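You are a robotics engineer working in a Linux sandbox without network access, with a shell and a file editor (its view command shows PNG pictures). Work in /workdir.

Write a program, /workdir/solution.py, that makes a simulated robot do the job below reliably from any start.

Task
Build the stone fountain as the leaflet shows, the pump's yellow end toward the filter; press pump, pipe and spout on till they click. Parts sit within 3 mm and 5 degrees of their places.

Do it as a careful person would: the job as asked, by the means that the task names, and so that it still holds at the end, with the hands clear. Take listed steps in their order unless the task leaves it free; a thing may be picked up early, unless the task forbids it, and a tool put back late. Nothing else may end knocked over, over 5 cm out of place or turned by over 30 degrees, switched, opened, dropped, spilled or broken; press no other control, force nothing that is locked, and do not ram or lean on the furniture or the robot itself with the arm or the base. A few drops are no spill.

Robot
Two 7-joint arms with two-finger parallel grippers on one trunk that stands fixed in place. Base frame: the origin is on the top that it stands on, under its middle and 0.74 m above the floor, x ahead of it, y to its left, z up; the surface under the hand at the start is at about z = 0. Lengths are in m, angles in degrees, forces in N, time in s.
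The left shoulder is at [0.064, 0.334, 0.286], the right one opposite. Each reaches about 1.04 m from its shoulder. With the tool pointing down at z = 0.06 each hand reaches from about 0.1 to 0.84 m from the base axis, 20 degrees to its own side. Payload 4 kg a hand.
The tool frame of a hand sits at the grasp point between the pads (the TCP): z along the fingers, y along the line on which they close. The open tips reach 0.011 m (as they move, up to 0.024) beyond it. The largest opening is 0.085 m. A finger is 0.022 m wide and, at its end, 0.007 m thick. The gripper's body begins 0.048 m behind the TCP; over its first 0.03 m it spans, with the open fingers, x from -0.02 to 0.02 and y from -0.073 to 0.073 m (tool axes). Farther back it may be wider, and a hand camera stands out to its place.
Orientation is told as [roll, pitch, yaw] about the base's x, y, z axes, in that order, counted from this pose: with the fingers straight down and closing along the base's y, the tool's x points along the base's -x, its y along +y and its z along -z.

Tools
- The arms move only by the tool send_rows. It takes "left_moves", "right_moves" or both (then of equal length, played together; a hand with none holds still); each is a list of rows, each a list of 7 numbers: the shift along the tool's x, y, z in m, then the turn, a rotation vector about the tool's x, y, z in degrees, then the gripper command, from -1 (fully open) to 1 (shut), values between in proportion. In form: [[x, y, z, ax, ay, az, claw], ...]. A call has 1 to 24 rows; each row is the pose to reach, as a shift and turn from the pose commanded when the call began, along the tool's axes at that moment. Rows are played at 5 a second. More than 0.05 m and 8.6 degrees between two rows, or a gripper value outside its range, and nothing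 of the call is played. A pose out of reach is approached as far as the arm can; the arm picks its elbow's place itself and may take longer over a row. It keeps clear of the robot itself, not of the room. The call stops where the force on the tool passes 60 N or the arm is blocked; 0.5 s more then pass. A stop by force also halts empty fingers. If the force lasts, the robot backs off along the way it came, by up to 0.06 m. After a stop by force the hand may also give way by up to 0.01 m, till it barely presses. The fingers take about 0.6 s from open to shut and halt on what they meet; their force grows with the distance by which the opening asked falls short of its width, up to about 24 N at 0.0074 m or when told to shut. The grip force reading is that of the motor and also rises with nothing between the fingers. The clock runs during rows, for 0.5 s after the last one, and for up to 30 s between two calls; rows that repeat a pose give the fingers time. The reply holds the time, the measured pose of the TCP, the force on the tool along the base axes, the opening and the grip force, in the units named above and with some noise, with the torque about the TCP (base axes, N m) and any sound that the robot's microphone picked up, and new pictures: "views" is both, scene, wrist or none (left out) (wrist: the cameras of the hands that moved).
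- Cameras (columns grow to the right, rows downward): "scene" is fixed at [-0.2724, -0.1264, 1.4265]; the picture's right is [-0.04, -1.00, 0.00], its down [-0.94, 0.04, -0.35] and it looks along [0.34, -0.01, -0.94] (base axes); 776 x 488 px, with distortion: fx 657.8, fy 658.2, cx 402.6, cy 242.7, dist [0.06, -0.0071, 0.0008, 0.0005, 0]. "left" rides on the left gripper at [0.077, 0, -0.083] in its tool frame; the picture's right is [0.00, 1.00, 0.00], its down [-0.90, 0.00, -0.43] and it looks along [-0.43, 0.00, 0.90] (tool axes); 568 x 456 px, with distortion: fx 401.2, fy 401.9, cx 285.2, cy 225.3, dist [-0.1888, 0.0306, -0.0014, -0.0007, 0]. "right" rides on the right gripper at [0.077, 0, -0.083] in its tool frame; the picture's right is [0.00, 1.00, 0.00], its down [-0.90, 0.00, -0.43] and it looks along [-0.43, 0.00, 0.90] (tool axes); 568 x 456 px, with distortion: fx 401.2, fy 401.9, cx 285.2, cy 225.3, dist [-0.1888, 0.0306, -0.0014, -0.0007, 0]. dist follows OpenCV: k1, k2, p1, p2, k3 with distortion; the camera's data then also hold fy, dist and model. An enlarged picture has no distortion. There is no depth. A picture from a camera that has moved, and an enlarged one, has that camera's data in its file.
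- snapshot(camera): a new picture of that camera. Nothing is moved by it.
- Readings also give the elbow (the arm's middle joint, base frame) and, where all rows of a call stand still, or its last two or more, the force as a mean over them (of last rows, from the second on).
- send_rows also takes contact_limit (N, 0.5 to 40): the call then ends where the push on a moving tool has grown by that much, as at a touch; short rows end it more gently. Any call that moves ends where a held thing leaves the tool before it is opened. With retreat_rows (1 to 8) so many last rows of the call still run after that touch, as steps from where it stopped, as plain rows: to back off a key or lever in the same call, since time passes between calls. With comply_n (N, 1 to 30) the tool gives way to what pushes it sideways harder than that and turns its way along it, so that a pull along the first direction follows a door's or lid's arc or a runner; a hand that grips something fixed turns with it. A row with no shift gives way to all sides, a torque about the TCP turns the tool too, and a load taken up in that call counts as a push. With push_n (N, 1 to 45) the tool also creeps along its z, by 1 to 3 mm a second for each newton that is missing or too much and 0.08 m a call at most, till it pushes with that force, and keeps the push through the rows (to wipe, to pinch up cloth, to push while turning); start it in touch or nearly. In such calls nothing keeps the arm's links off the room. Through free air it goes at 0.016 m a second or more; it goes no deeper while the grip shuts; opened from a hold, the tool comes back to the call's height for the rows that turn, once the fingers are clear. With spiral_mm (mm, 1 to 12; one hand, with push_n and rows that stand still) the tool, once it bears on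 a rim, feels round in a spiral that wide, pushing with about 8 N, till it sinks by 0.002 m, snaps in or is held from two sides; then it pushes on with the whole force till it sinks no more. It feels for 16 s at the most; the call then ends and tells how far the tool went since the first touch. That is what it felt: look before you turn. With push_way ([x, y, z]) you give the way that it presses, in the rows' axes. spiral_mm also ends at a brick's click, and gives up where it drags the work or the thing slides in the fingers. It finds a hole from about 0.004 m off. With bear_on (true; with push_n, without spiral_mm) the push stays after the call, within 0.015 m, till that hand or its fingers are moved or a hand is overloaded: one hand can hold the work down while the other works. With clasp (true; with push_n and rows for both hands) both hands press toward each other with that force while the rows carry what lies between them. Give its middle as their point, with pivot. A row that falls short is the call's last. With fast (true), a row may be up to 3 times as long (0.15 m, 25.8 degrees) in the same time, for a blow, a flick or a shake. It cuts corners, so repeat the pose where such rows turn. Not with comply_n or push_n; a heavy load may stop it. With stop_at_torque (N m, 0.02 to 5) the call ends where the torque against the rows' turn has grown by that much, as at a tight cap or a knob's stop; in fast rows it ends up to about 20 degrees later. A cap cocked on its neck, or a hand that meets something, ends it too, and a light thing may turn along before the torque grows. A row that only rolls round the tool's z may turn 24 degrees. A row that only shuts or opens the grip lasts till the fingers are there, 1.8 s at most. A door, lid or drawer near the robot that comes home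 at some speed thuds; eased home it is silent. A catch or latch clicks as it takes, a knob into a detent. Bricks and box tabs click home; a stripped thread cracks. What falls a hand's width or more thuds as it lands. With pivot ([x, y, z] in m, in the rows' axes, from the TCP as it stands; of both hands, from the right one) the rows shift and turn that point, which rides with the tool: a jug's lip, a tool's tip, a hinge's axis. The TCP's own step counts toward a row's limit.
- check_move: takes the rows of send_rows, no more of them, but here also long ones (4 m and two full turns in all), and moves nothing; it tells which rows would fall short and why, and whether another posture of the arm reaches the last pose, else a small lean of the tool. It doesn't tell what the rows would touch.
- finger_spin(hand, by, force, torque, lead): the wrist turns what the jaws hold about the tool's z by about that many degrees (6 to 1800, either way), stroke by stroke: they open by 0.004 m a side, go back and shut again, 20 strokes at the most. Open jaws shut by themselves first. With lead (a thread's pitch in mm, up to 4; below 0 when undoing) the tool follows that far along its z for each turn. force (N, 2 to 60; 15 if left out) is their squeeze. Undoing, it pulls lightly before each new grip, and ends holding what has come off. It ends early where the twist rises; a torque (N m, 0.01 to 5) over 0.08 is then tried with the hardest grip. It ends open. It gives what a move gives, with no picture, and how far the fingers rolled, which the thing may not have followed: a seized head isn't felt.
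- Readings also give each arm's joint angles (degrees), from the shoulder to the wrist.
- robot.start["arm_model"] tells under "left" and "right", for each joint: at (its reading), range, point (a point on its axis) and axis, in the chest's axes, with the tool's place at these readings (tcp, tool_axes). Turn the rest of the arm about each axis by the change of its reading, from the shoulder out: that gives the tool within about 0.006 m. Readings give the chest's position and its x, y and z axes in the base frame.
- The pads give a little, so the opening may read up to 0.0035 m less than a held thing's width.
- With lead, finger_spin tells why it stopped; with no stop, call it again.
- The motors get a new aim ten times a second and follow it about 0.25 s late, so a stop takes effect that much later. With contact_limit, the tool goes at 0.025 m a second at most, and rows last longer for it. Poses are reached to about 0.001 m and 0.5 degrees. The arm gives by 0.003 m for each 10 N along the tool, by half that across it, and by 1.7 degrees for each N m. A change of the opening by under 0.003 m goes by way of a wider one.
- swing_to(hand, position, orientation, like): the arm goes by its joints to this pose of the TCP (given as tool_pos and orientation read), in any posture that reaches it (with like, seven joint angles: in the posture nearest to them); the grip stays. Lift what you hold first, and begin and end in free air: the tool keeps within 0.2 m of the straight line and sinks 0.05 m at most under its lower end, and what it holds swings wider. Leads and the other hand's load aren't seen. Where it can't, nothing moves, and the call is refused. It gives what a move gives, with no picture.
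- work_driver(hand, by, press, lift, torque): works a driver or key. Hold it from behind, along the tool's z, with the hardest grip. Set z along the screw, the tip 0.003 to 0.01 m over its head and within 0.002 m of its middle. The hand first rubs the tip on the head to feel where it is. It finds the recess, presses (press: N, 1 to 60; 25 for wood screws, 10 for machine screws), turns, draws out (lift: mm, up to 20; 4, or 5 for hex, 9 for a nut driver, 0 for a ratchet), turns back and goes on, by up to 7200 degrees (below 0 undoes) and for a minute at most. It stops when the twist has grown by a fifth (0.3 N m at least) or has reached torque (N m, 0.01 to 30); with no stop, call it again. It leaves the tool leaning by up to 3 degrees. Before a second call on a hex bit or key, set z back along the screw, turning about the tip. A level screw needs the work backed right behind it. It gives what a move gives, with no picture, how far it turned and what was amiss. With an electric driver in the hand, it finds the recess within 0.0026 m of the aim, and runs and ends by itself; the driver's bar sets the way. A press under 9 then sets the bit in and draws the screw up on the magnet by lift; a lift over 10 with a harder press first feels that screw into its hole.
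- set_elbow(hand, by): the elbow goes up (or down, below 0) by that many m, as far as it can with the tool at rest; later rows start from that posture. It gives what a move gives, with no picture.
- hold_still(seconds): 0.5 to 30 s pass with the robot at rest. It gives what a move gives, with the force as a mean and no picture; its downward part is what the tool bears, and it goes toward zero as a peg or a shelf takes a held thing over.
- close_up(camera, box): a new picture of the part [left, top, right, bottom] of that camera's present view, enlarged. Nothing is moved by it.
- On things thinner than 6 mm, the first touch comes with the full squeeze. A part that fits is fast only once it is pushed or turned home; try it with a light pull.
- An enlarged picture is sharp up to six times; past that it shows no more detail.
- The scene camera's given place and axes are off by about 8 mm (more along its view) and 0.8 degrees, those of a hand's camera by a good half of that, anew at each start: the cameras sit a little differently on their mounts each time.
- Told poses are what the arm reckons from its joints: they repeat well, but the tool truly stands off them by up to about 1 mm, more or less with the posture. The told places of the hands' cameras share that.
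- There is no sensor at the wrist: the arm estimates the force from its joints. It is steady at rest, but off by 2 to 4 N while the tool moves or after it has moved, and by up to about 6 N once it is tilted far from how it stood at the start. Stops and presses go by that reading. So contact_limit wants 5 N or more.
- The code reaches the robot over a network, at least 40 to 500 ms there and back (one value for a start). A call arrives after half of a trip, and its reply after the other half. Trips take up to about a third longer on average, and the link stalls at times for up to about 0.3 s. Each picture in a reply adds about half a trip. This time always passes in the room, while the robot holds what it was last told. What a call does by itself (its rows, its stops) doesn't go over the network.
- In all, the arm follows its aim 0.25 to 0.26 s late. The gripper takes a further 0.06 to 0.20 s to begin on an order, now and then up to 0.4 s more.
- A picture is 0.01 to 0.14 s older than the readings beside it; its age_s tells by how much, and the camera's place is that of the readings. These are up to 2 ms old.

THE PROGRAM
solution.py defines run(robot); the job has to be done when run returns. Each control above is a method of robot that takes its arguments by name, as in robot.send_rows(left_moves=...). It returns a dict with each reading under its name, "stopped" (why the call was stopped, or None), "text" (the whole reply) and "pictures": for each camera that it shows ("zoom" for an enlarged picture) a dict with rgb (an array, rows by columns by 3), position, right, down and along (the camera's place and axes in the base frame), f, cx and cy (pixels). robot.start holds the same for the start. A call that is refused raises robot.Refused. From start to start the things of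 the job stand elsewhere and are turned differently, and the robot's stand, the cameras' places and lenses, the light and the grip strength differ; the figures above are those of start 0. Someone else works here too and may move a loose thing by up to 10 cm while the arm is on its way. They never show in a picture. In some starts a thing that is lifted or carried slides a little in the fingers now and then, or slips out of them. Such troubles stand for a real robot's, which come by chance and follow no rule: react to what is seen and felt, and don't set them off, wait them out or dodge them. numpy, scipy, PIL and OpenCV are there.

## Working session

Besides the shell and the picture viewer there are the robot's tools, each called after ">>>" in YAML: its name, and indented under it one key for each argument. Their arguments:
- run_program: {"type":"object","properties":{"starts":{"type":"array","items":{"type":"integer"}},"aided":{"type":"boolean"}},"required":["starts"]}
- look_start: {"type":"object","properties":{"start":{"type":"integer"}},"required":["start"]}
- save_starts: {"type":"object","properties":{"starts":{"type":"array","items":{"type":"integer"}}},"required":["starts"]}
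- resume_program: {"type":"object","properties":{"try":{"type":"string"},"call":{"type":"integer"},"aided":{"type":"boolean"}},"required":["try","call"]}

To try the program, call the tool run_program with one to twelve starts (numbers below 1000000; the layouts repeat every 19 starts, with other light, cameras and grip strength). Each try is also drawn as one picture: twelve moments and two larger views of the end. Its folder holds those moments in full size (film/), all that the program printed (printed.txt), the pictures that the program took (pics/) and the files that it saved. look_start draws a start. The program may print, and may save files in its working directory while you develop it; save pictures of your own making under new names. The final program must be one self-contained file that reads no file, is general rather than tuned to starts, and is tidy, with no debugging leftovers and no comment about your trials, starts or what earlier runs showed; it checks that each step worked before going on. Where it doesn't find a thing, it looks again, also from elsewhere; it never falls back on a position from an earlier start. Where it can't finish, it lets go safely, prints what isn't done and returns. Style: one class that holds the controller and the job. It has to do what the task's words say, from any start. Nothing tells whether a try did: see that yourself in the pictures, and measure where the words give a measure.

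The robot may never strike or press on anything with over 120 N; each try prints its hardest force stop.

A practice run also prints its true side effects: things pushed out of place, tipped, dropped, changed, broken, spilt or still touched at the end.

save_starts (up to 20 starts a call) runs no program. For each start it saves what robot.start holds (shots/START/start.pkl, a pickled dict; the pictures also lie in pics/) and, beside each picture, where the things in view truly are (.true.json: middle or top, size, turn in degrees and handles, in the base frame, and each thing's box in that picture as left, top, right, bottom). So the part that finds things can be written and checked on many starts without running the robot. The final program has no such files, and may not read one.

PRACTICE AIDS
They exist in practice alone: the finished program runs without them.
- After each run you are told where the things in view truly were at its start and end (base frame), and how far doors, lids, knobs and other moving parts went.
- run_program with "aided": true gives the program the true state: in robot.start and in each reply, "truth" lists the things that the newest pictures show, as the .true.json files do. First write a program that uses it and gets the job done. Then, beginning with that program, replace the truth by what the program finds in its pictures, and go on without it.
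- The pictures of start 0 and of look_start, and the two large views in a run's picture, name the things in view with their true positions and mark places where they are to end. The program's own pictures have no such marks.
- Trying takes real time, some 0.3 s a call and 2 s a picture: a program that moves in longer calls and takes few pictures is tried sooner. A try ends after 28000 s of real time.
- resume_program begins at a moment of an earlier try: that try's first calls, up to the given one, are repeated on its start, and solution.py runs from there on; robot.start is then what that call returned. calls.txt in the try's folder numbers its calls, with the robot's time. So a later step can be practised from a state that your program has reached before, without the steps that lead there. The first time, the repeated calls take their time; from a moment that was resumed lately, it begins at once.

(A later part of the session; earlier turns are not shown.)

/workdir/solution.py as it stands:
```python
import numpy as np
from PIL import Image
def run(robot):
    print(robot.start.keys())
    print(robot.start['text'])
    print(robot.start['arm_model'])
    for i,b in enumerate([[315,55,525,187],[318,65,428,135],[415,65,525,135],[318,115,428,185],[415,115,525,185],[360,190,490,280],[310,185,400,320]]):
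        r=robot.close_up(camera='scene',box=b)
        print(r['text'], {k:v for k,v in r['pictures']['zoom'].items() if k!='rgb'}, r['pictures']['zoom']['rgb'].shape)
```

View /workdir/pics/a.png

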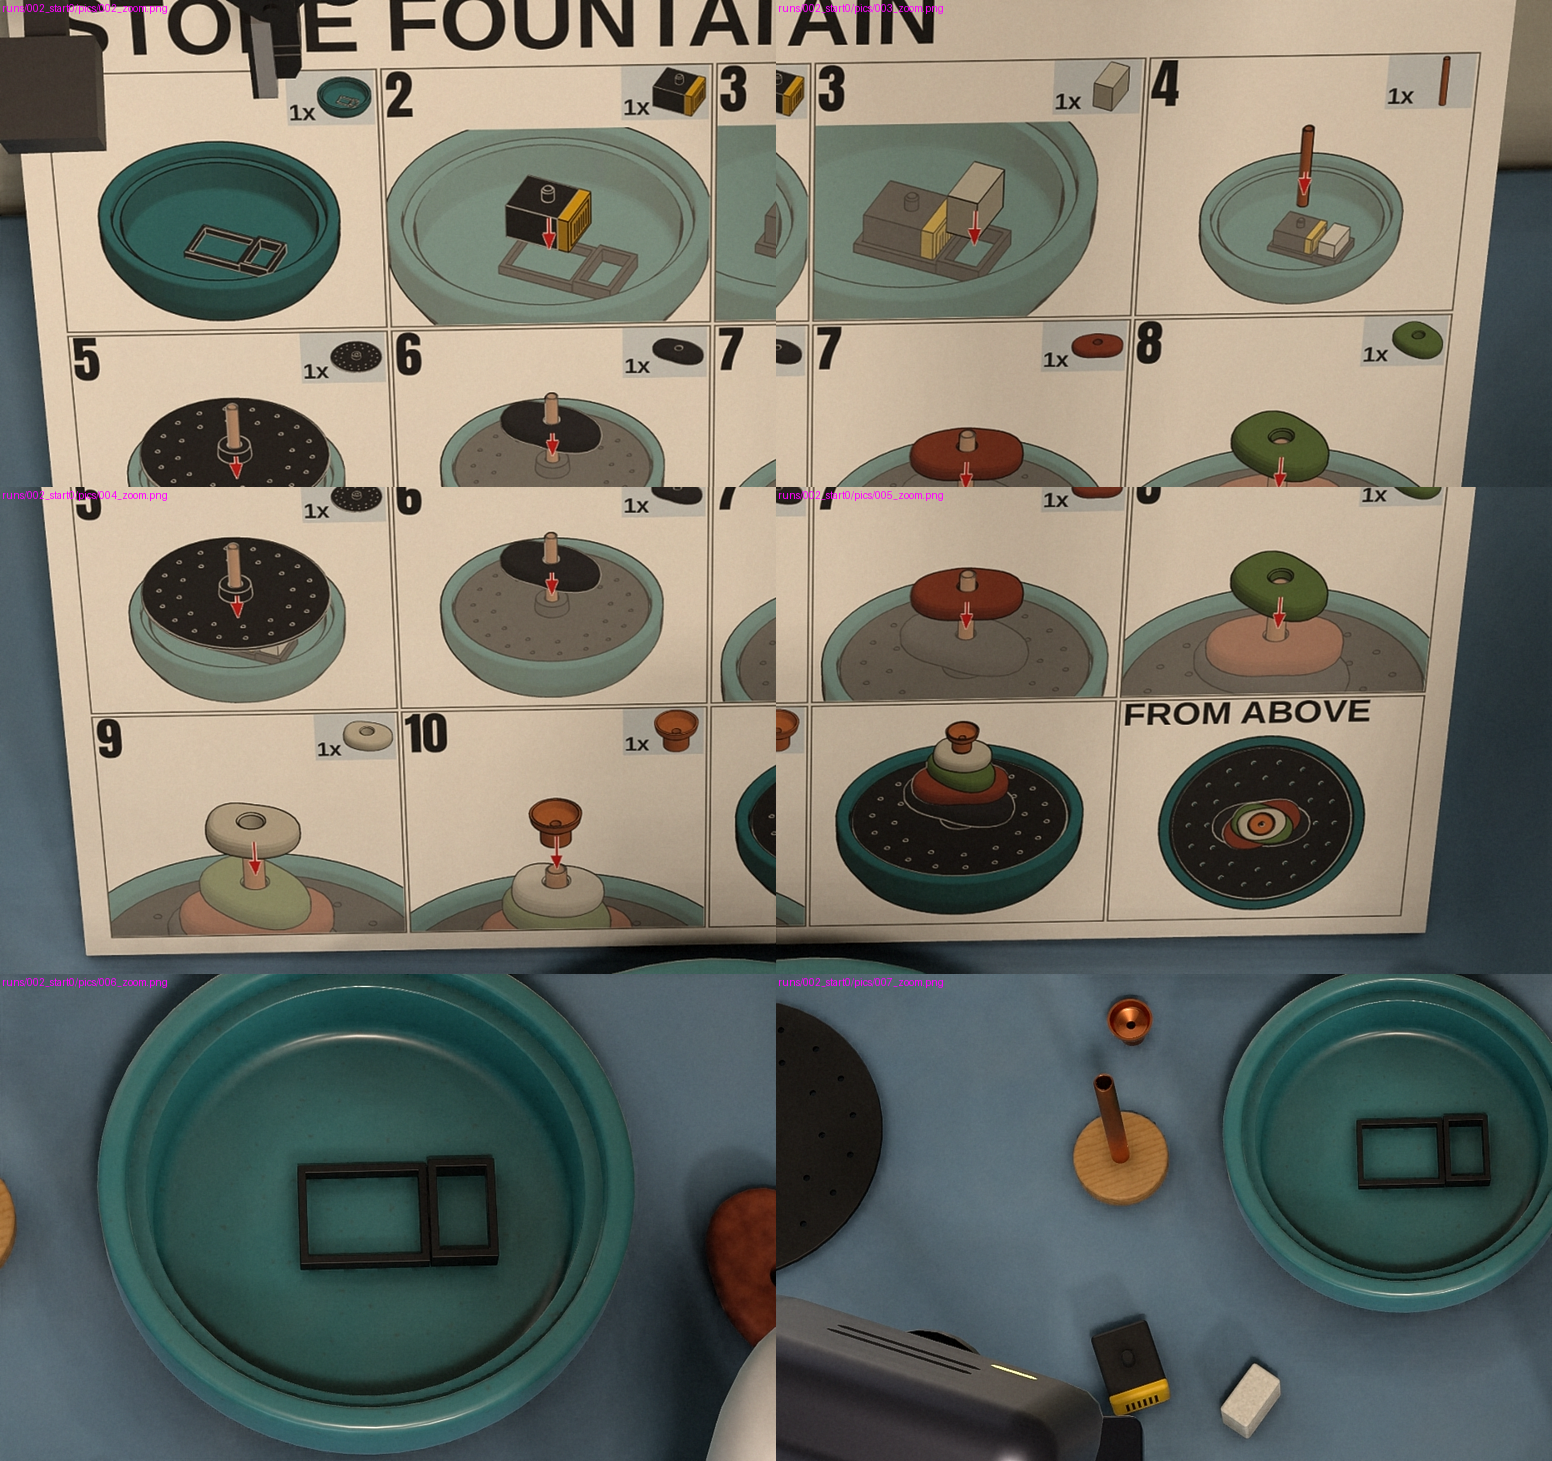

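View /workdir/pics/b.png

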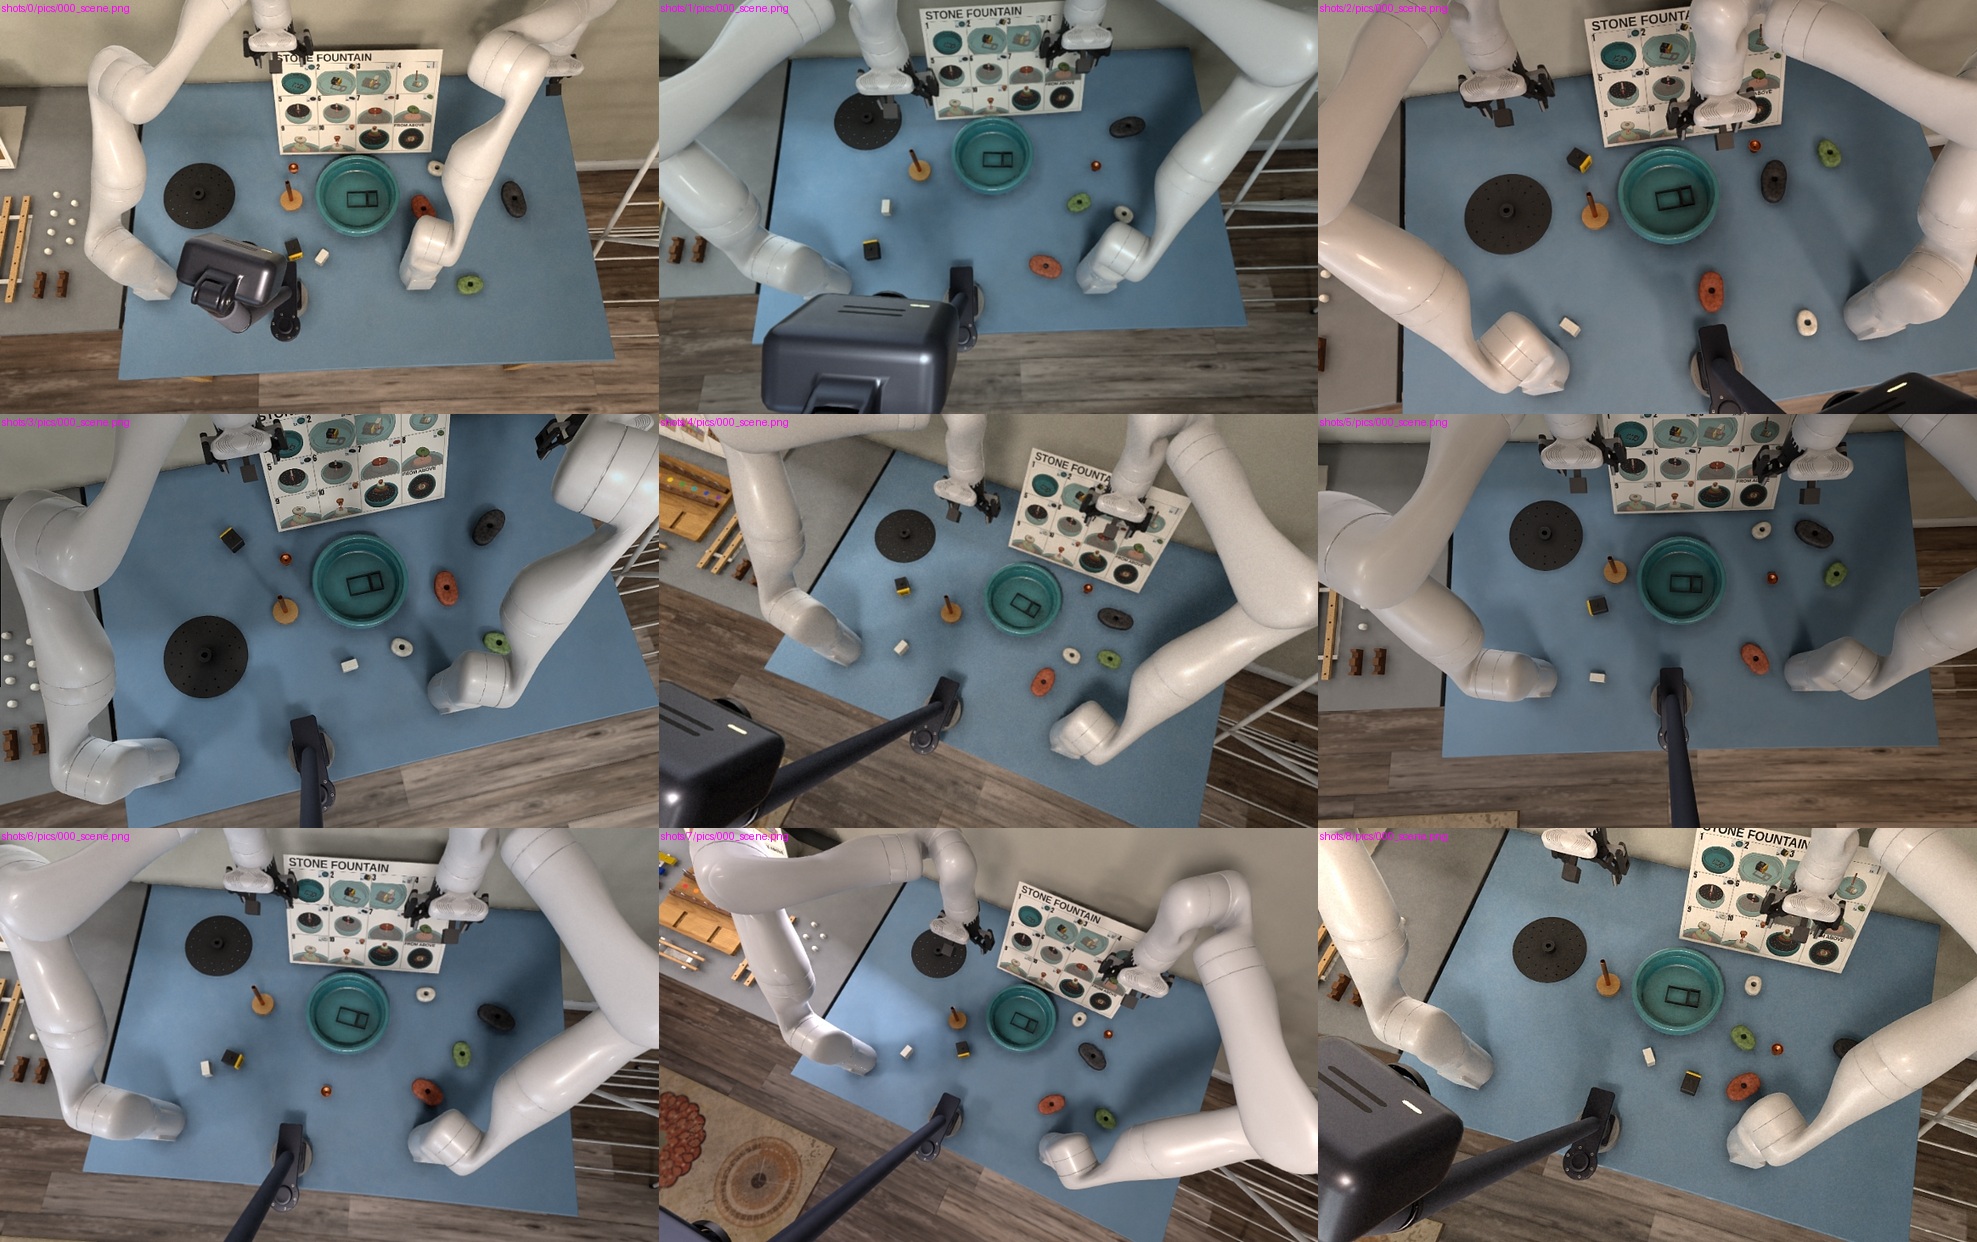

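```bash
cd /workdir; python - <<'E'
import json,pickle,numpy as np
for s in range(9):
    d=pickle.load(open(f'shots/{s}/start.pkl','rb'))
    print('---',s)
    for k in ['left_tool_pos','left_orientation','left_joint angles','right_tool_pos','right_orientation','right_joint angles','chest position']: print('  ',k,d[k])
    print('  base', d['arm_model']['left']['point'][0], d['arm_model']['right']['point'][0])
    for c in ['scene','left','right']:
        p=d['pictures'][c]; print('  ',c,p['rgb'].shape,p['position'],p['along'],p['f'],p.get('dist'),p.get('model'))
    for t in json.load(open(f'shots/{s}/pics/000_scene.true.json'))['things']:
        print('  ',t['name'],t['centre'],t['size'],t['yaw'],{k:v for k,v in t.items() if k not in('name','centre','size','yaw','box','tilt')})
E
```

```text
--- 0
   left_tool_pos [0.4593, -0.0159, 0.365]
   left_orientation [0.0, 0.0, 0.0]
   left_joint angles [40.8, 30.7, 0.0, 54.4, 0.0, 94.9, 139.3]
   right_tool_pos [0.4481, -0.6048, 0.2599]
   right_orientation [-0.1, 0.0, 0.1]
   right_joint angles [-21.5, 25.3, 21.2, 84.1, -9.3, 72.3, -136.2]
   chest position [-0.0001, 0.0001, 0.2856]
  base [0.06, 0.33, -0.1283] [0.06, -0.33, -0.1283]
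   scene (488, 776, 3) [-0.2724 -0.1264  1.4265] [ 0.345  -0.0143 -0.9385] 657.8 [ 0.06   -0.0071  0.0008  0.0005  0.    ] radial
   left (456, 568, 3) [ 0.3835 -0.0164  0.448 ] [ 0.4322 -0.0016 -0.9018] 401.2 [-0.1888  0.0306 -0.0014 -0.0007  0.    ] radial
   right (456, 568, 3) [ 0.3717 -0.6045  0.3435] [ 0.4324 -0.0017 -0.9016] 401.2 [-0.1888  0.0306 -0.0014 -0.0007  0.    ] radial
   fountain basin [0.26, -0.185, 0.032] [0.22, 0.22, 0.064] -91.0 {'foot_top_z': [0.0, 0.064]}
   filter block [0.104, -0.087, 0.016] [0.02, 0.036, 0.032] 53.0 {'foot_top_z': [0.0, 0.032]}
   basin cover [0.293, 0.24, 0.01] [0.192, 0.192, 0.019] -62.0 {'foot_top_z': [0.0, 0.019]}
   large black stone [0.246, -0.602, 0.012] [0.103, 0.057, 0.023] 10.0 {'foot_top_z': [0.0, 0.023]}
   red stone [0.226, -0.359, 0.011] [0.085, 0.053, 0.021] 25.0 {'foot_top_z': [0.0, 0.021]}
   green stone [0.02, -0.46, 0.01] [0.067, 0.046, 0.02] -84.0 {'foot_top_z': [0.0, 0.02]}
   small white stone [0.344, -0.408, 0.009] [0.051, 0.039, 0.018] -116.0 {'foot_top_z': [0.0, 0.018]}
   cordless pump [0.127, -0.014, 0.021] [0.046, 0.036, 0.041] -163.0 {'foot_top_z': [0.0, 0.041]}
   copper pipe [0.268, -0.008, 0.071] [0.012, 0.012, 0.119] 109.0 {'foot_top_z': [0.012, 0.131]}
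   copper spout [0.356, -0.016, 0.012] [0.029, 0.029, 0.023] 2.0 {'foot_top_z': [0.0, 0.023]}
   leaflet [0.498, -0.189, 0.133] [0.42, 0.193, 0.265] -91.0 {'foot_top_z': [0.0, 0.265]}
   peg stand [0.268, -0.008, 0.015] [0.06, 0.06, 0.03] 109.0 {'foot_top_z': [0.0, 0.03]}
--- 1
   left_tool_pos [0.3649, 0.0917, 0.3478]
   left_orientation [0.0, 0.0, 0.1]
   left_joint angles [21.4, 11.5, -20.5, 86.9, 4.0, 82.3, 137.9]
   right_tool_pos [0.4769, -0.26, 0.3064]
   right_orientation [0.0, -0.1, 0.0]
   right_joint angles [-34.4, 33.0, -73.7, 86.0, 31.7, 84.5, 140.3]
   chest position [-0.0001, 0.0001, 0.2857]
  base [0.06, 0.33, -0.1283] [0.06, -0.33, -0.1283]
   scene (488, 776, 3) [-0.1277 -0.0861  1.1191] [ 0.3132 -0.0119 -0.9496] 514.7 [ 0.06   -0.0071  0.0008  0.0005  0.    ] radial
   left (456, 568, 3) [0.2892 0.0913 0.4307] [ 0.4293 -0.     -0.9032] 401.2 [-0.1888  0.0306 -0.0014 -0.0007  0.    ] radial
   right (456, 568, 3) [ 0.4005 -0.2598  0.3898] [ 4.311e-01  1.000e-04 -9.023e-01] 401.2 [-0.1888  0.0306 -0.0014 -0.0007  0.    ] radial
   fountain basin [0.386, -0.081, 0.032] [0.22, 0.22, 0.064] -93.0 {'foot_top_z': [0.0, 0.064]}
   filter block [0.256, 0.203, 0.016] [0.02, 0.036, 0.032] -91.0 {'foot_top_z': [0.0, 0.032]}
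   basin cover [0.53, 0.273, 0.01] [0.192, 0.192, 0.019] 81.0 {'foot_top_z': [0.0, 0.019]}
   large black stone [0.476, -0.465, 0.012] [0.103, 0.057, 0.023] -77.0 {'foot_top_z': [0.0, 0.023]}
   red stone [0.085, -0.207, 0.011] [0.085, 0.053, 0.021] -111.0 {'foot_top_z': [0.0, 0.021]}
   green stone [0.253, -0.308, 0.01] [0.067, 0.046, 0.02] 113.0 {'foot_top_z': [0.0, 0.02]}
   small white stone [0.219, -0.424, 0.009] [0.051, 0.039, 0.018] 44.0 {'foot_top_z': [0.0, 0.018]}
   cordless pump [0.141, 0.235, 0.021] [0.046, 0.036, 0.041] 8.0 {'foot_top_z': [0.0, 0.041]}
   copper pipe [0.363, 0.121, 0.071] [0.012, 0.012, 0.119] 62.0 {'foot_top_z': [0.012, 0.131]}
   copper spout [0.356, -0.363, 0.012] [0.029, 0.029, 0.023] -139.0 {'foot_top_z': [0.0, 0.023]}
   leaflet [0.626, -0.128, 0.133] [0.42, 0.193, 0.265] -88.0 {'foot_top_z': [0.0, 0.265]}
   peg stand [0.363, 0.121, 0.015] [0.06, 0.06, 0.03] 62.0 {'foot_top_z': [0.0, 0.03]}
--- 2
   left_tool_pos [0.4615, 0.2881, 0.3263]
   left_orientation [-0.2, 0.0, 0.3]
   left_joint angles [-38.3, 25.1, -66.3, 86.5, 22.8, 83.3, 151.1]
   right_tool_pos [0.3744, -0.0366, 0.314]
   right_orientation [0.0, 0.0, 0.0]
   right_joint angles [38.4, 17.2, -6.1, 84.8, 1.8, 78.1, 135.4]
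   chest position [-0.0, -0.0001, 0.2858]
  base [0.06, 0.33, -0.1283] [0.06, -0.33, -0.1283]
   scene (488, 776, 3) [-0.0899  0.129   1.1531] [ 0.3691 -0.0611 -0.9274] 657.8 [ 0.06   -0.0071  0.0008  0.0005  0.    ] radial
   left (456, 568, 3) [0.386  0.2887 0.4092] [ 0.4314 -0.0027 -0.9021] 401.2 [-0.1888  0.0306 -0.0014 -0.0007  0.    ] radial
   right (456, 568, 3) [ 0.2977 -0.0357  0.3977] [ 0.4307 -0.0014 -0.9025] 401.2 [-0.1888  0.0306 -0.0014 -0.0007  0.    ] radial
   fountain basin [0.375, 0.03, 0.032] [0.22, 0.22, 0.064] -89.0 {'foot_top_z': [0.0, 0.064]}
   filter block [0.131, 0.274, 0.016] [0.02, 0.036, 0.032] 137.0 {'foot_top_z': [0.0, 0.032]}
   basin cover [0.407, 0.385, 0.01] [0.192, 0.192, 0.019] -164.0 {'foot_top_z': [0.0, 0.019]}
   large black stone [0.383, -0.212, 0.012] [0.103, 0.057, 0.023] -18.0 {'foot_top_z': [0.0, 0.023]}
   red stone [0.158, -0.023, 0.011] [0.085, 0.053, 0.021] -11.0 {'foot_top_z': [0.0, 0.021]}
   green stone [0.432, -0.354, 0.01] [0.067, 0.046, 0.02] 9.0 {'foot_top_z': [0.0, 0.02]}
   small white stone [0.064, -0.204, 0.009] [0.051, 0.039, 0.018] -8.0 {'foot_top_z': [0.0, 0.018]}
   cordless pump [0.505, 0.215, 0.021] [0.046, 0.036, 0.041] -133.0 {'foot_top_z': [0.0, 0.041]}
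   copper pipe [0.366, 0.195, 0.071] [0.012, 0.012, 0.119] 89.0 {'foot_top_z': [0.012, 0.131]}
   copper spout [0.474, -0.189, 0.012] [0.029, 0.029, 0.023] -3.0 {'foot_top_z': [0.0, 0.023]}
   leaflet [0.627, -0.058, 0.133] [0.42, 0.193, 0.265] -91.0 {'foot_top_z': [0.0, 0.265]}
   peg stand [0.366, 0.195, 0.015] [0.06, 0.06, 0.03] 89.0 {'foot_top_z': [0.0, 0.03]}
--- 3
   left_tool_pos [0.5433, -0.0123, 0.301]
   left_orientation [0.0, 0.0, 0.1]
   left_joint angles [29.5, 42.3, -15.1, 46.6, 10.1, 92.0, 139.6]
   right_tool_pos [0.4489, -0.6045, 0.2879]
   right_orientation [0.0, 0.0, 0.0]
   right_joint angles [-21.8, 24.2, 21.0, 80.3, -8.7, 77.1, -137.0]
   chest position [0.0002, 0.0, 0.2859]
  base [0.06, 0.33, -0.1283] [0.06, -0.33, -0.1283]
   scene (488, 776, 3) [ 0.0376 -0.053   1.1364] [ 0.2158 -0.0508 -0.9751] 584.2 [ 0.06   -0.0071  0.0008  0.0005  0.    ] radial
   left (456, 568, 3) [ 0.4653 -0.0118  0.3839] [ 0.4307  0.0023 -0.9025] 401.2 [-0.1888  0.0306 -0.0014 -0.0007  0.    ] radial
   right (456, 568, 3) [ 0.3714 -0.6045  0.3714] [ 0.4308  0.0011 -0.9025] 401.2 [-0.1888  0.0306 -0.0014 -0.0007  0.    ] radial
   fountain basin [0.347, -0.19, 0.032] [0.22, 0.22, 0.064] -90.0 {'foot_top_z': [0.0, 0.064]}
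   filter block [0.165, -0.124, 0.016] [0.02, 0.036, 0.032] 6.0 {'foot_top_z': [0.0, 0.032]}
   basin cover [0.262, 0.192, 0.01] [0.192, 0.192, 0.019] -108.0 {'foot_top_z': [0.0, 0.019]}
   large black stone [0.423, -0.532, 0.012] [0.103, 0.057, 0.023] -51.0 {'foot_top_z': [0.0, 0.023]}
   red stone [0.295, -0.389, 0.011] [0.085, 0.053, 0.021] -4.0 {'foot_top_z': [0.0, 0.021]}
   green stone [0.143, -0.471, 0.01] [0.067, 0.046, 0.02] 55.0 {'foot_top_z': [0.0, 0.02]}
   small white stone [0.18, -0.252, 0.009] [0.051, 0.039, 0.018] -126.0 {'foot_top_z': [0.0, 0.018]}
   cordless pump [0.523, 0.082, 0.021] [0.046, 0.036, 0.041] 30.0 {'foot_top_z': [0.0, 0.041]}
   copper pipe [0.325, -0.007, 0.071] [0.012, 0.012, 0.119] 96.0 {'foot_top_z': [0.012, 0.131]}
   copper spout [0.447, -0.033, 0.012] [0.029, 0.029, 0.023] 98.0 {'foot_top_z': [0.0, 0.023]}
   leaflet [0.621, -0.24, 0.133] [0.42, 0.193, 0.265] -90.0 {'foot_top_z': [0.0, 0.265]}
   peg stand [0.325, -0.007, 0.015] [0.06, 0.06, 0.03] 96.0 {'foot_top_z': [0.0, 0.03]}
--- 4
   left_tool_pos [0.4497, 0.0927, 0.258]
   left_orientation [0.1, 0.0, -0.1]
   left_joint angles [11.7, 25.4, -29.4, 86.6, 12.9, 71.3, 137.3]
   right_tool_pos [0.4935, -0.2288, 0.3189]
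   right_orientation [0.1, -0.2, 0.1]
   right_joint angles [-25.8, 32.5, -67.4, 80.1, 29.8, 86.5, 140.3]
   chest position [0.0, 0.0, 0.2857]
  base [0.06, 0.33, -0.1283] [0.06, -0.33, -0.1283]
   scene (488, 776, 3) [-0.0549 -0.1717  1.0687] [ 0.3154  0.124  -0.9408] 456.8 [ 0.06   -0.0071  0.0008  0.0005  0.    ] radial
   left (456, 568, 3) [0.3713 0.093  0.3409] [ 4.309e-01 -6.000e-04 -9.025e-01] 401.2 [-0.1888  0.0306 -0.0014 -0.0007  0.    ] radial
   right (456, 568, 3) [ 0.4159 -0.2291  0.4025] [ 0.4328  0.0017 -0.9015] 401.2 [-0.1888  0.0306 -0.0014 -0.0007  0.    ] radial
   fountain basin [0.367, -0.086, 0.032] [0.22, 0.22, 0.064] -101.0 {'foot_top_z': [0.0, 0.064]}
   filter block [0.115, 0.179, 0.016] [0.02, 0.036, 0.032] -107.0 {'foot_top_z': [0.0, 0.032]}
   basin cover [0.453, 0.337, 0.01] [0.192, 0.192, 0.019] 171.0 {'foot_top_z': [0.0, 0.019]}
   large black stone [0.422, -0.357, 0.012] [0.103, 0.057, 0.023] 92.0 {'foot_top_z': [0.0, 0.023]}
   red stone [0.172, -0.224, 0.011] [0.085, 0.053, 0.021] 167.0 {'foot_top_z': [0.0, 0.021]}
   green stone [0.302, -0.374, 0.01] [0.067, 0.046, 0.02] 85.0 {'foot_top_z': [0.0, 0.02]}
   small white stone [0.273, -0.273, 0.009] [0.051, 0.039, 0.018] 74.0 {'foot_top_z': [0.0, 0.018]}
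   cordless pump [0.287, 0.261, 0.021] [0.046, 0.036, 0.041] -141.0 {'foot_top_z': [0.0, 0.041]}
   copper pipe [0.265, 0.096, 0.071] [0.012, 0.012, 0.119] 93.0 {'foot_top_z': [0.012, 0.131]}
   copper spout [0.483, -0.254, 0.012] [0.029, 0.029, 0.023] -38.0 {'foot_top_z': [0.0, 0.023]}
   leaflet [0.63, -0.191, 0.133] [0.42, 0.193, 0.265] -91.0 {'foot_top_z': [0.0, 0.265]}
   peg stand [0.265, 0.096, 0.015] [0.06, 0.06, 0.03] 93.0 {'foot_top_z': [0.0, 0.03]}
--- 5
   left_tool_pos [0.4345, 0.1498, 0.3485]
   left_orientation [0.0, 0.0, 0.1]
   left_joint angles [8.5, 15.9, -23.3, 81.6, 6.2, 83.9, 148.3]
   right_tool_pos [0.4046, -0.2187, 0.3533]
   right_orientation [0.0, -0.1, 0.0]
   right_joint angles [-36.7, 19.7, -74.6, 89.1, 19.0, 85.7, 141.5]
   chest position [0.0001, 0.0001, 0.2857]
  base [0.06, 0.33, -0.1283] [0.06, -0.33, -0.1283]
   scene (488, 776, 3) [0.0156 0.0187 1.1429] [ 0.1674 -0.0058 -0.9859] 522.6 [ 0.06   -0.0071  0.0008  0.0005  0.    ] radial
   left (456, 568, 3) [0.3569 0.1499 0.4317] [ 4.292e-01  3.000e-04 -9.032e-01] 401.2 [-0.1888  0.0306 -0.0014 -0.0007  0.    ] radial
   right (456, 568, 3) [ 0.3275 -0.219   0.4365] [ 4.307e-01  1.000e-04 -9.026e-01] 401.2 [-0.1888  0.0306 -0.0014 -0.0007  0.    ] radial
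   fountain basin [0.291, -0.032, 0.032] [0.22, 0.22, 0.064] -94.0 {'foot_top_z': [0.0, 0.064]}
   filter block [0.057, 0.181, 0.016] [0.02, 0.036, 0.032] 173.0 {'foot_top_z': [0.0, 0.032]}
   basin cover [0.433, 0.317, 0.01] [0.192, 0.192, 0.019] 58.0 {'foot_top_z': [0.0, 0.019]}
   large black stone [0.413, -0.38, 0.012] [0.103, 0.057, 0.023] 59.0 {'foot_top_z': [0.0, 0.023]}
   red stone [0.095, -0.212, 0.011] [0.085, 0.053, 0.021] -144.0 {'foot_top_z': [0.0, 0.021]}
   green stone [0.305, -0.426, 0.01] [0.067, 0.046, 0.02] 143.0 {'foot_top_z': [0.0, 0.02]}
   small white stone [0.429, -0.248, 0.009] [0.051, 0.039, 0.018] -61.0 {'foot_top_z': [0.0, 0.018]}
   cordless pump [0.237, 0.181, 0.021] [0.046, 0.036, 0.041] 103.0 {'foot_top_z': [0.0, 0.041]}
   copper pipe [0.328, 0.136, 0.071] [0.012, 0.012, 0.119] 89.0 {'foot_top_z': [0.012, 0.131]}
   copper spout [0.296, -0.265, 0.012] [0.029, 0.029, 0.023] -69.0 {'foot_top_z': [0.0, 0.023]}
   leaflet [0.583, -0.072, 0.133] [0.42, 0.193, 0.265] -90.0 {'foot_top_z': [0.0, 0.265]}
   peg stand [0.328, 0.136, 0.015] [0.06, 0.06, 0.03] 89.0 {'foot_top_z': [0.0, 0.03]}
--- 6
   left_tool_pos [0.5372, 0.0858, 0.286]
   left_orientation [-0.1, -0.1, 0.1]
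   left_joint angles [11.1, 35.6, -31.1, 65.4, 17.6, 83.3, 140.6]
   right_tool_pos [0.4671, -0.2771, 0.3541]
   right_orientation [0.0, -0.1, 0.0]
   right_joint angles [-38.0, 29.3, -75.3, 80.9, 28.3, 90.8, 145.2]
   chest position [-0.0, -0.0001, 0.2857]
  base [0.06, 0.33, -0.1283] [0.06, -0.33, -0.1283]
   scene (488, 776, 3) [ 0.0065 -0.1268  1.1119] [ 0.2645  0.0234 -0.9641] 494.9 [ 0.06   -0.0071  0.0008  0.0005  0.    ] radial
   left (456, 568, 3) [0.4598 0.0848 0.3689] [ 0.432  -0.0013 -0.9019] 401.2 [-0.1888  0.0306 -0.0014 -0.0007  0.    ] radial
   right (456, 568, 3) [ 0.3903 -0.2774  0.4373] [ 0.4314  0.     -0.9022] 401.2 [-0.1888  0.0306 -0.0014 -0.0007  0.    ] radial
   fountain basin [0.373, -0.106, 0.032] [0.22, 0.22, 0.064] -102.0 {'foot_top_z': [0.0, 0.064]}
   filter block [0.199, 0.248, 0.016] [0.02, 0.036, 0.032] 106.0 {'foot_top_z': [0.0, 0.032]}
   basin cover [0.562, 0.281, 0.01] [0.192, 0.192, 0.019] -102.0 {'foot_top_z': [0.0, 0.019]}
   large black stone [0.405, -0.506, 0.012] [0.103, 0.057, 0.023] -117.0 {'foot_top_z': [0.0, 0.023]}
   red stone [0.189, -0.328, 0.011] [0.085, 0.053, 0.021] -121.0 {'foot_top_z': [0.0, 0.021]}
   green stone [0.294, -0.415, 0.01] [0.067, 0.046, 0.02] -175.0 {'foot_top_z': [0.0, 0.02]}
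   small white stone [0.457, -0.317, 0.009] [0.051, 0.039, 0.018] -81.0 {'foot_top_z': [0.0, 0.018]}
   cordless pump [0.231, 0.186, 0.021] [0.046, 0.036, 0.041] -107.0 {'foot_top_z': [0.0, 0.041]}
   copper pipe [0.393, 0.129, 0.071] [0.012, 0.012, 0.119] 70.0 {'foot_top_z': [0.012, 0.131]}
   copper spout [0.165, -0.068, 0.012] [0.029, 0.029, 0.023] -108.0 {'foot_top_z': [0.0, 0.023]}
   leaflet [0.621, -0.14, 0.133] [0.42, 0.193, 0.265] -90.0 {'foot_top_z': [0.0, 0.265]}
   peg stand [0.393, 0.129, 0.015] [0.06, 0.06, 0.03] 70.0 {'foot_top_z': [0.0, 0.03]}
--- 7
   left_tool_pos [0.4454, 0.1143, 0.266]
   left_orientation [0.0, 0.0, 0.1]
   left_joint angles [7.4, 23.5, -31.8, 88.5, 12.8, 71.7, 138.9]
   right_tool_pos [0.4589, -0.2913, 0.3432]
   right_orientation [0.1, 0.0, 0.0]
   right_joint angles [-42.9, 31.3, -80.9, 84.3, 30.9, 90.1, 143.5]
   chest position [0.0, -0.0001, 0.2857]
  base [0.06, 0.33, -0.1283] [0.06, -0.33, -0.1283]
   scene (488, 776, 3) [ 0.0647 -0.1692  1.0806] [ 0.2126  0.094  -0.9726] 404.9 [ 0.06   -0.0071  0.0008  0.0005  0.    ] radial
   left (456, 568, 3) [0.3686 0.1128 0.3488] [ 0.4323  0.0024 -0.9018] 401.2 [-0.1888  0.0306 -0.0014 -0.0007  0.    ] radial
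   right (456, 568, 3) [ 0.3824 -0.2916  0.4269] [ 0.4321  0.0026 -0.9018] 401.2 [-0.1888  0.0306 -0.0014 -0.0007  0.    ] radial
   fountain basin [0.379, -0.08, 0.032] [0.22, 0.22, 0.064] -91.0 {'foot_top_z': [0.0, 0.064]}
   filter block [0.138, 0.206, 0.016] [0.02, 0.036, 0.032] 77.0 {'foot_top_z': [0.0, 0.032]}
   basin cover [0.496, 0.278, 0.01] [0.192, 0.192, 0.019] -18.0 {'foot_top_z': [0.0, 0.019]}
   large black stone [0.368, -0.335, 0.012] [0.103, 0.057, 0.023] -115.0 {'foot_top_z': [0.0, 0.023]}
   red stone [0.176, -0.272, 0.011] [0.085, 0.053, 0.021] -45.0 {'foot_top_z': [0.0, 0.021]}
   green stone [0.203, -0.437, 0.01] [0.067, 0.046, 0.02] -111.0 {'foot_top_z': [0.0, 0.02]}
   small white stone [0.466, -0.252, 0.009] [0.051, 0.039, 0.018] 162.0 {'foot_top_z': [0.0, 0.018]}
   cordless pump [0.217, 0.049, 0.021] [0.046, 0.036, 0.041] -142.0 {'foot_top_z': [0.0, 0.041]}
   copper pipe [0.299, 0.109, 0.071] [0.012, 0.012, 0.119] 95.0 {'foot_top_z': [0.012, 0.131]}
   copper spout [0.452, -0.354, 0.012] [0.029, 0.029, 0.023] 147.0 {'foot_top_z': [0.0, 0.023]}
   peg stand [0.299, 0.109, 0.015] [0.06, 0.06, 0.03] 95.0 {'foot_top_z': [0.0, 0.03]}
   leaflet [0.615, -0.141, 0.133] [0.42, 0.193, 0.265] -92.0 {'foot_top_z': [0.0, 0.265]}
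--- 8
   left_tool_pos [0.4454, 0.1148, 0.3097]
   left_orientation [0.0, -0.1, 0.0]
   left_joint angles [5.4, 22.2, -35.1, 82.6, 12.8, 79.1, 139.1]
   right_tool_pos [0.4585, -0.292, 0.2696]
   right_orientation [0.0, 0.0, 0.0]
   right_joint angles [-43.5, 40.9, -86.4, 94.9, 41.0, 83.9, 133.0]
   chest position [-0.0, -0.0001, 0.2857]
  base [0.06, 0.33, -0.1283] [0.06, -0.33, -0.1283]
   scene (488, 776, 3) [-0.1137 -0.1801  1.0962] [ 0.3252  0.0957 -0.9408] 556.8 [ 0.06   -0.0071  0.0008  0.0005  0.    ] radial
   left (456, 568, 3) [0.3691 0.1148 0.3924] [ 0.4304 -0.0012 -0.9027] 401.2 [-0.1888  0.0306 -0.0014 -0.0007  0.    ] radial
   right (456, 568, 3) [ 0.382  -0.2912  0.3533] [ 0.429  -0.001  -0.9033] 401.2 [-0.1888  0.0306 -0.0014 -0.0007  0.    ] radial
   fountain basin [0.364, -0.086, 0.032] [0.22, 0.22, 0.064] -86.0 {'foot_top_z': [0.0, 0.064]}
   filter block [0.193, -0.063, 0.016] [0.02, 0.036, 0.032] -56.0 {'foot_top_z': [0.0, 0.032]}
   basin cover [0.409, 0.269, 0.01] [0.192, 0.192, 0.019] 13.0 {'foot_top_z': [0.0, 0.019]}
   large black stone [0.334, -0.528, 0.012] [0.103, 0.057, 0.023] -107.0 {'foot_top_z': [0.0, 0.023]}
   red stone [0.185, -0.292, 0.011] [0.085, 0.053, 0.021] -44.0 {'foot_top_z': [0.0, 0.021]}
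   green stone [0.302, -0.268, 0.01] [0.067, 0.046, 0.02] -127.0 {'foot_top_z': [0.0, 0.02]}
   small white stone [0.444, -0.261, 0.009] [0.051, 0.039, 0.018] -178.0 {'foot_top_z': [0.0, 0.018]}
   cordless pump [0.157, -0.173, 0.021] [0.046, 0.036, 0.041] -5.0 {'foot_top_z': [0.0, 0.041]}
   copper pipe [0.351, 0.09, 0.071] [0.012, 0.012, 0.119] 98.0 {'foot_top_z': [0.012, 0.131]}
   copper spout [0.292, -0.349, 0.012] [0.029, 0.029, 0.023] 65.0 {'foot_top_z': [0.0, 0.023]}
   leaflet [0.63, -0.254, 0.133] [0.42, 0.193, 0.265] -89.0 {'foot_top_z': [0.0, 0.265]}
   peg stand [0.351, 0.09, 0.015] [0.06, 0.06, 0.03] 98.0 {'foot_top_z': [0.0, 0.03]}
```

>>> look_start:
  start: 3

```text
time: 0.0
left_tool_pos: [0.5433, -0.0123, 0.301]
left_orientation: [0.0, 0.0, 0.1]
left_contact_force: [0.0, 0.0, 0.0]
left_ft_torque: [0.0, 0.0, 0.0]
left_opening: 0.085
left_finger_force: 0.0
left_joint angles: [29.5, 42.3, -15.1, 46.6, 10.1, 92.0, 139.6]
left_elbow: [0.308, 0.1963, 0.598]
right_tool_pos: [0.4489, -0.6045, 0.2879]
right_orientation: [0.0, 0.0, 0.0]
right_contact_force: [0.0, 0.0, 0.0]
right_ft_torque: [0.0, 0.0, 0.0]
right_opening: 0.085
right_finger_force: 0.0
right_joint angles: [-21.8, 24.2, 21.0, 80.3, -8.7, 77.1, -137.0]
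right_elbow: [0.22, -0.4001, 0.6689]
chest position: [0.0002, 0.0, 0.2859]
chest axes: [[1.0, 0.0004, 0.0], [-0.0004, 1.0, 0.0], [0.0, 0.0, 1.0]]
pictures: runs/003_start3/pics/000_scene.png, runs/003_start3/pics/000_right.png, runs/003_start3/pics/000_left.png
```

View /workdir/runs/003_start3/pics/000_scene.png

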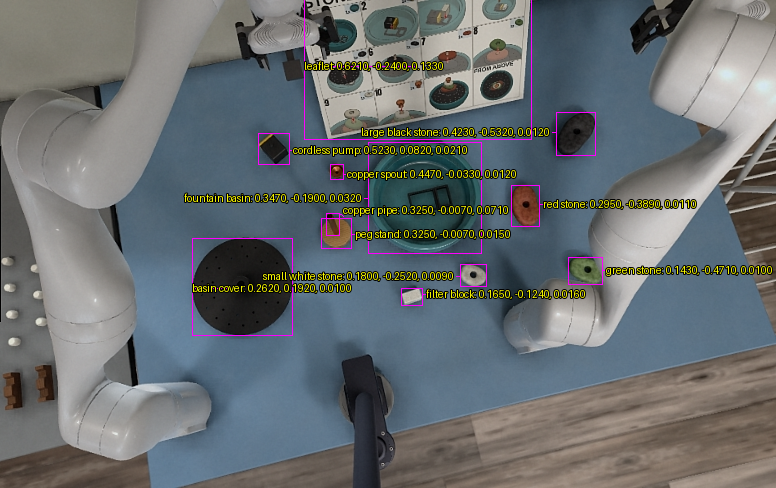

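```bash
cd /workdir; mkdir -p dev; cat > dev/xlib.py <<'E'
import numpy as np, pickle, time, os
from scipy.spatial.transform import Rotation as Rot
R0=np.diag([-1.,1,-1])
def Rm(o): return Rot.from_euler('xyz',o,degrees=True).as_matrix()@R0
def eul(R): return Rot.from_matrix(R@R0).as_euler('xyz',degrees=True)
def RY(yaw,lean=0):
    # yaw: heading of the camera side; lean>0 puts camera above TCP
    return Rot.from_euler('z',yaw+180,degrees=True).as_matrix()@R0@Rot.from_euler('y',lean,degrees=True).as_matrix()
class X:
    def __init__(s,robot):
        s.r=robot; s.last=robot.start; s.g={'left':-1,'right':-1}; s.n=0
        s.T={t['name']:t for t in robot.start.get('truth',[])} if isinstance(robot.start.get('truth',[]),list) else robot.start['truth']
    def pose(s,h): return np.array(s.last[h+'_tool_pos']),Rm(s.last[h+'_orientation'])
    def rows(s,h,p,R,g,step=0.04,ang=8):
        p0,Ra=s.pose(h); d=Ra.T@(np.array(p)-p0); rv=Rot.from_matrix(Ra.T@R).as_rotvec(degrees=True)
        n=int(max(1,np.ceil(np.linalg.norm(d)/step),np.ceil(np.linalg.norm(rv)/ang)))
        return [[*map(float,d*k/n),*map(float,rv*k/n),g] for k in range(1,n+1)]
    def move(s,h,p,R=None,g=None,step=0.04,pr=True,**kw):
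        if R is None: R=s.pose(h)[1]
        if g is not None: s.g[h]=g
        while True:
            rows=s.rows(h,p,R,s.g[h],step)
            s.last=s.r.send_rows(**{h+'_moves':rows[:24]},**kw)
            if len(rows)<=24 or s.last['stopped']: break
        if pr: s.show(h,'move',p,R)
        return s.last
    def show(s,h,tag,p=None,R=None):
        L=s.last; e=''
        if p is not None: e=f"err {np.round((s.pose(h)[0]-p)*1000,1)} {np.round(Rot.from_matrix(s.pose(h)[1]@R.T).as_rotvec(degrees=True),2)}"
        print(tag,h,L['time'],L[h+'_tool_pos'],L[h+'_orientation'],'F',L[h+'_contact_force'],'o',L[h+'_opening'],L[h+'_finger_force'],'q',L[h+'_joint angles'],e,'STOP' if L['stopped'] else '',L['stopped'] or '',L.get('sound',''))
    def grip(s,h,g):
        s.g[h]=g; s.last=s.r.send_rows(**{h+'_moves':[[0,0,0,0,0,0,g]]*2}); s.show(h,'grip')
    def swing(s,h,p,R,like=None):
        kw={} if like is None else {'like':list(map(float,like))}
        try:
            s.last=s.r.swing_to(hand=h,position=list(map(float,p)),orientation=list(map(float,eul(R))),**kw); s.show(h,'swing',p,R)
        except s.r.Refused as e: print('refused',e)
    def save(s,r,tag):
        pickle.dump({'pics':r['pictures'],'state':{k:v for k,v in s.last.items() if k!='pictures'},'truth':r.get('truth')},open(f'{tag}.pkl','wb'))
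    def snap(s,c,tag): r=s.r.snapshot(camera=c); s.save(r,tag); return r
    def zoom(s,c,box,tag): r=s.r.close_up(camera=c,box=[int(b) for b in box]); s.save(r,tag); return r
E
cat > dev/x1.py <<'E'
def run(robot):
    print(os.getcwd(), os.listdir('.'), os.path.exists('/workdir/dev'))
    x=X(robot); print(str(robot.start['truth'])[:600])
    r=robot.check_move(left_moves=[[0.3,0.3,0.3,0,0,0,-1],[0.3,0.3,0.3,0,0,90,-1]]); print({k:v for k,v in r.items() if k!='truth'})
    r=robot.check_move(left_moves=[[0.1,0,0.,0,0,0,-1]]); print({k:v for k,v in r.items() if k!='truth'})
    r=robot.check_move(left_moves=[[0.,0,0.,0,0,90,-1]]); print({k:v for k,v in r.items() if k!='truth'})
    x.swing('left',[0.35,0.05,0.3],RY(0),[45,20,0,80,0,80,-45]); print(x.last['text'])
    # right hand looks horizontally at the left
    x.swing('right',[0.35,-0.17,0.33],RY(90,115.5))
    r=x.snap('right','h0'); print(r.keys(), r['text'])
    x.grip('left',0.35); x.snap('right','h1')
    x.move('left',[0.35,0.05,0.3],RY(-90)); print(x.last['text']); x.snap('right','h2')
    x.grip('left',1); x.snap('right','h3'); x.snap('left','h3l')
    x.grip('left',-0.35); x.snap('right','h4'); x.snap('left','h4l')
    x.grip('left',-1); x.snap('right','h5')
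    x.snap('scene','h6')
E
cat dev/xlib.py dev/x1.py > solution.py
```

```text
(no output)
```

>>> run_program:
  starts: [1]
  aided: true

```text
start 1: the program ran to its end; ended at 22 s after 19 calls; force stops 0; side effects: none; picture: runs/004_start1/film.png
truly, at the start (base frame, m): fountain basin middle [0.386, -0.081, 0.032], turned -93.0 degrees; filter block middle [0.256, 0.203, 0.016], turned -91.0 degrees; basin cover middle [0.53, 0.273, 0.01], turned 81.0 degrees; large black stone middle [0.476, -0.465, 0.012], turned -77.0 degrees; red stone middle [0.085, -0.207, 0.011], turned -111.0 degrees; green stone middle [0.253, -0.308, 0.01], turned 113.0 degrees; small white stone middle [0.219, -0.424, 0.009], turned 44.0 degrees; cordless pump middle [0.141, 0.235, 0.021], turned 8.0 degrees; copper pipe middle [0.363, 0.121, 0.071], turned 62.0 degrees; copper spout middle [0.356, -0.363, 0.012], turned -139.0 degrees; leaflet middle [0.626, -0.128, 0.133], turned -88.0 degrees; peg stand middle [0.363, 0.121, 0.015], turned 62.0 degrees
truly, at the end (base frame, m): fountain basin middle [0.386, -0.081, 0.032], turned -93.0 degrees; filter block middle [0.256, 0.203, 0.016], turned -91.0 degrees; basin cover middle [0.53, 0.273, 0.01], turned 81.0 degrees; large black stone middle [0.476, -0.465, 0.012], turned -77.0 degrees; red stone middle [0.085, -0.207, 0.011], turned -111.0 degrees; green stone middle [0.253, -0.308, 0.01], turned 113.0 degrees; small white stone middle [0.219, -0.424, 0.009], turned 44.0 degrees; cordless pump middle [0.141, 0.235, 0.021], turned 8.0 degrees; copper pipe middle [0.363, 0.121, 0.071], turned 62.0 degrees; copper spout middle [0.356, -0.363, 0.012], turned -139.0 degrees; leaflet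 middle [0.626, -0.128, 0.133], turned -88.0 degrees; peg stand middle [0.363, 0.121, 0.015], turned 62.0 degrees
res': {}}
swing left 10.5 [0.3503, 0.0496, 0.3003] [-0.1, 0.2, 179.7] F [1.5, 0.5, 0.2] o 0.0852 0.0 q [42.2, 13.9, -2.3, 91.8, 0.8, 74.3, -44.3] err [ 0.3 -0.4  0.3] [ 0.1 -0.2 -0.3]   
time: 10.5
left_tool_pos: [0.3503, 0.0496, 0.3003]
left_orientation: [-0.1, 0.2, 179.7]
left_contact_force: [1.5, 0.5, 0.2]
left_ft_torque: [-0.24, 0.2, 0.04]
left_opening: 0.0852
left_finger_force: 0.0
left_joint angles: [42.2, 13.9, -2.3, 91.8, 0.8, 74.3, -44.3]
left_elbow: [0.1379, 0.2671, 0.6941]
right_tool_pos: [0.4769, -0.2602, 0.3064]
right_orientation: [0.0, -0.1, 0.1]
right_contact_force: [0.4, -1.3, 1.1]
right_ft_torque: [0.14, 0.15, 0.01]
right_opening: 0.0852
right_finger_force: 0.0
right_joint angles: [-34.4, 33.0, -73.7, 86.0, 31.7, 84.5, 140.3]
right_elbow: [0.2391, -0.465, 0.6419]
chest position: [-0.0001, 0.0001, 0.2857]
chest axes: [[1.0, 0.0, 0.0], [0.0, 1.0, 0.0], [0.0, 0.0, 1.0]]
refused it found no way there; nothing moved
dict_keys(['stopped', 'text', 'taken', 'truth', 'pictures']) taken
grip left 12.6 [0.3501, 0.0495, 0.2998] [0.0, 0.2, -180.0] F [1.3, -0.8, 0.4] o 0.028 0.0 q [42.2, 13.9, -2.3, 91.9, 0.7, 74.2, -44.6]    
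move left 15.9 [0.3501, 0.0505, 0.3005] [0.0, 0.1, 90.0] F [-0.5, 0.1, 0.9] o 0.028 0.0 q [30.7, 14.7, -16.9, 91.5, 4.4, 74.5, 41.8] err [0.1 0.5 0.5] [-0.1  0.   0. ]   
time: 15.9
left_tool_pos: [0.3501, 0.0505, 0.3005]
left_orientation: [0.0, 0.1, 90.0]
left_contact_force: [-0.5, 0.1, 0.9]
left_ft_torque: [-0.24, -0.16, 0.1]
left_opening: 0.028
left_finger_force: 0.0
left_joint angles: [30.7, 14.7, -16.9, 91.5, 4.4, 74.5, 41.8]
left_elbow: [0.153, 0.281, 0.693]
right_tool_pos: [0.4768, -0.2602, 0.3064]
right_orientation: [0.0, -0.1, 0.1]
right_contact_force: [0.5, -0.8, 0.8]
right_ft_torque: [0.08, 0.15, 0.02]
right_opening: 0.0852
right_finger_force: 0.0
right_joint angles: [-34.4, 33.0, -73.7, 86.0, 31.7, 84.5, 140.3]
right_elbow: [0.2391, -0.465, 0.6419]
left joints allow a turn about the tool's z of: [190.0, -230.0]
chest position: [-0.0001, 0.0001, 0.2857]
chest axes: [[1.0, 0.0, 0.0], [0.0, 1.0, 0.0], [0.0, 0.0, 1.0]]
grip left 17.5 [0.3499, 0.0503, 0.3004] [0.0, 0.1, 90.2] F [-0.3, 0.2, 0.8] o 0.0 17.2 q [30.7, 14.7, -16.9, 91.5, 4.3, 74.5, 41.6]    
grip left 19.6 [0.3498, 0.0504, 0.3003] [0.0, 0.1, 90.2] F [-0.3, 0.5, 0.1] o 0.058 0.0 q [30.7, 14.7, -16.9, 91.5, 4.3, 74.5, 41.6]    
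grip left 21.6 [0.3498, 0.0504, 0.3003] [0.0, 0.1, 90.2] F [-0.7, 0.1, 0.0] o 0.0852 0.1 q [30.7, 14.7, -16.9, 91.5, 4.3, 74.5, 41.6]
```

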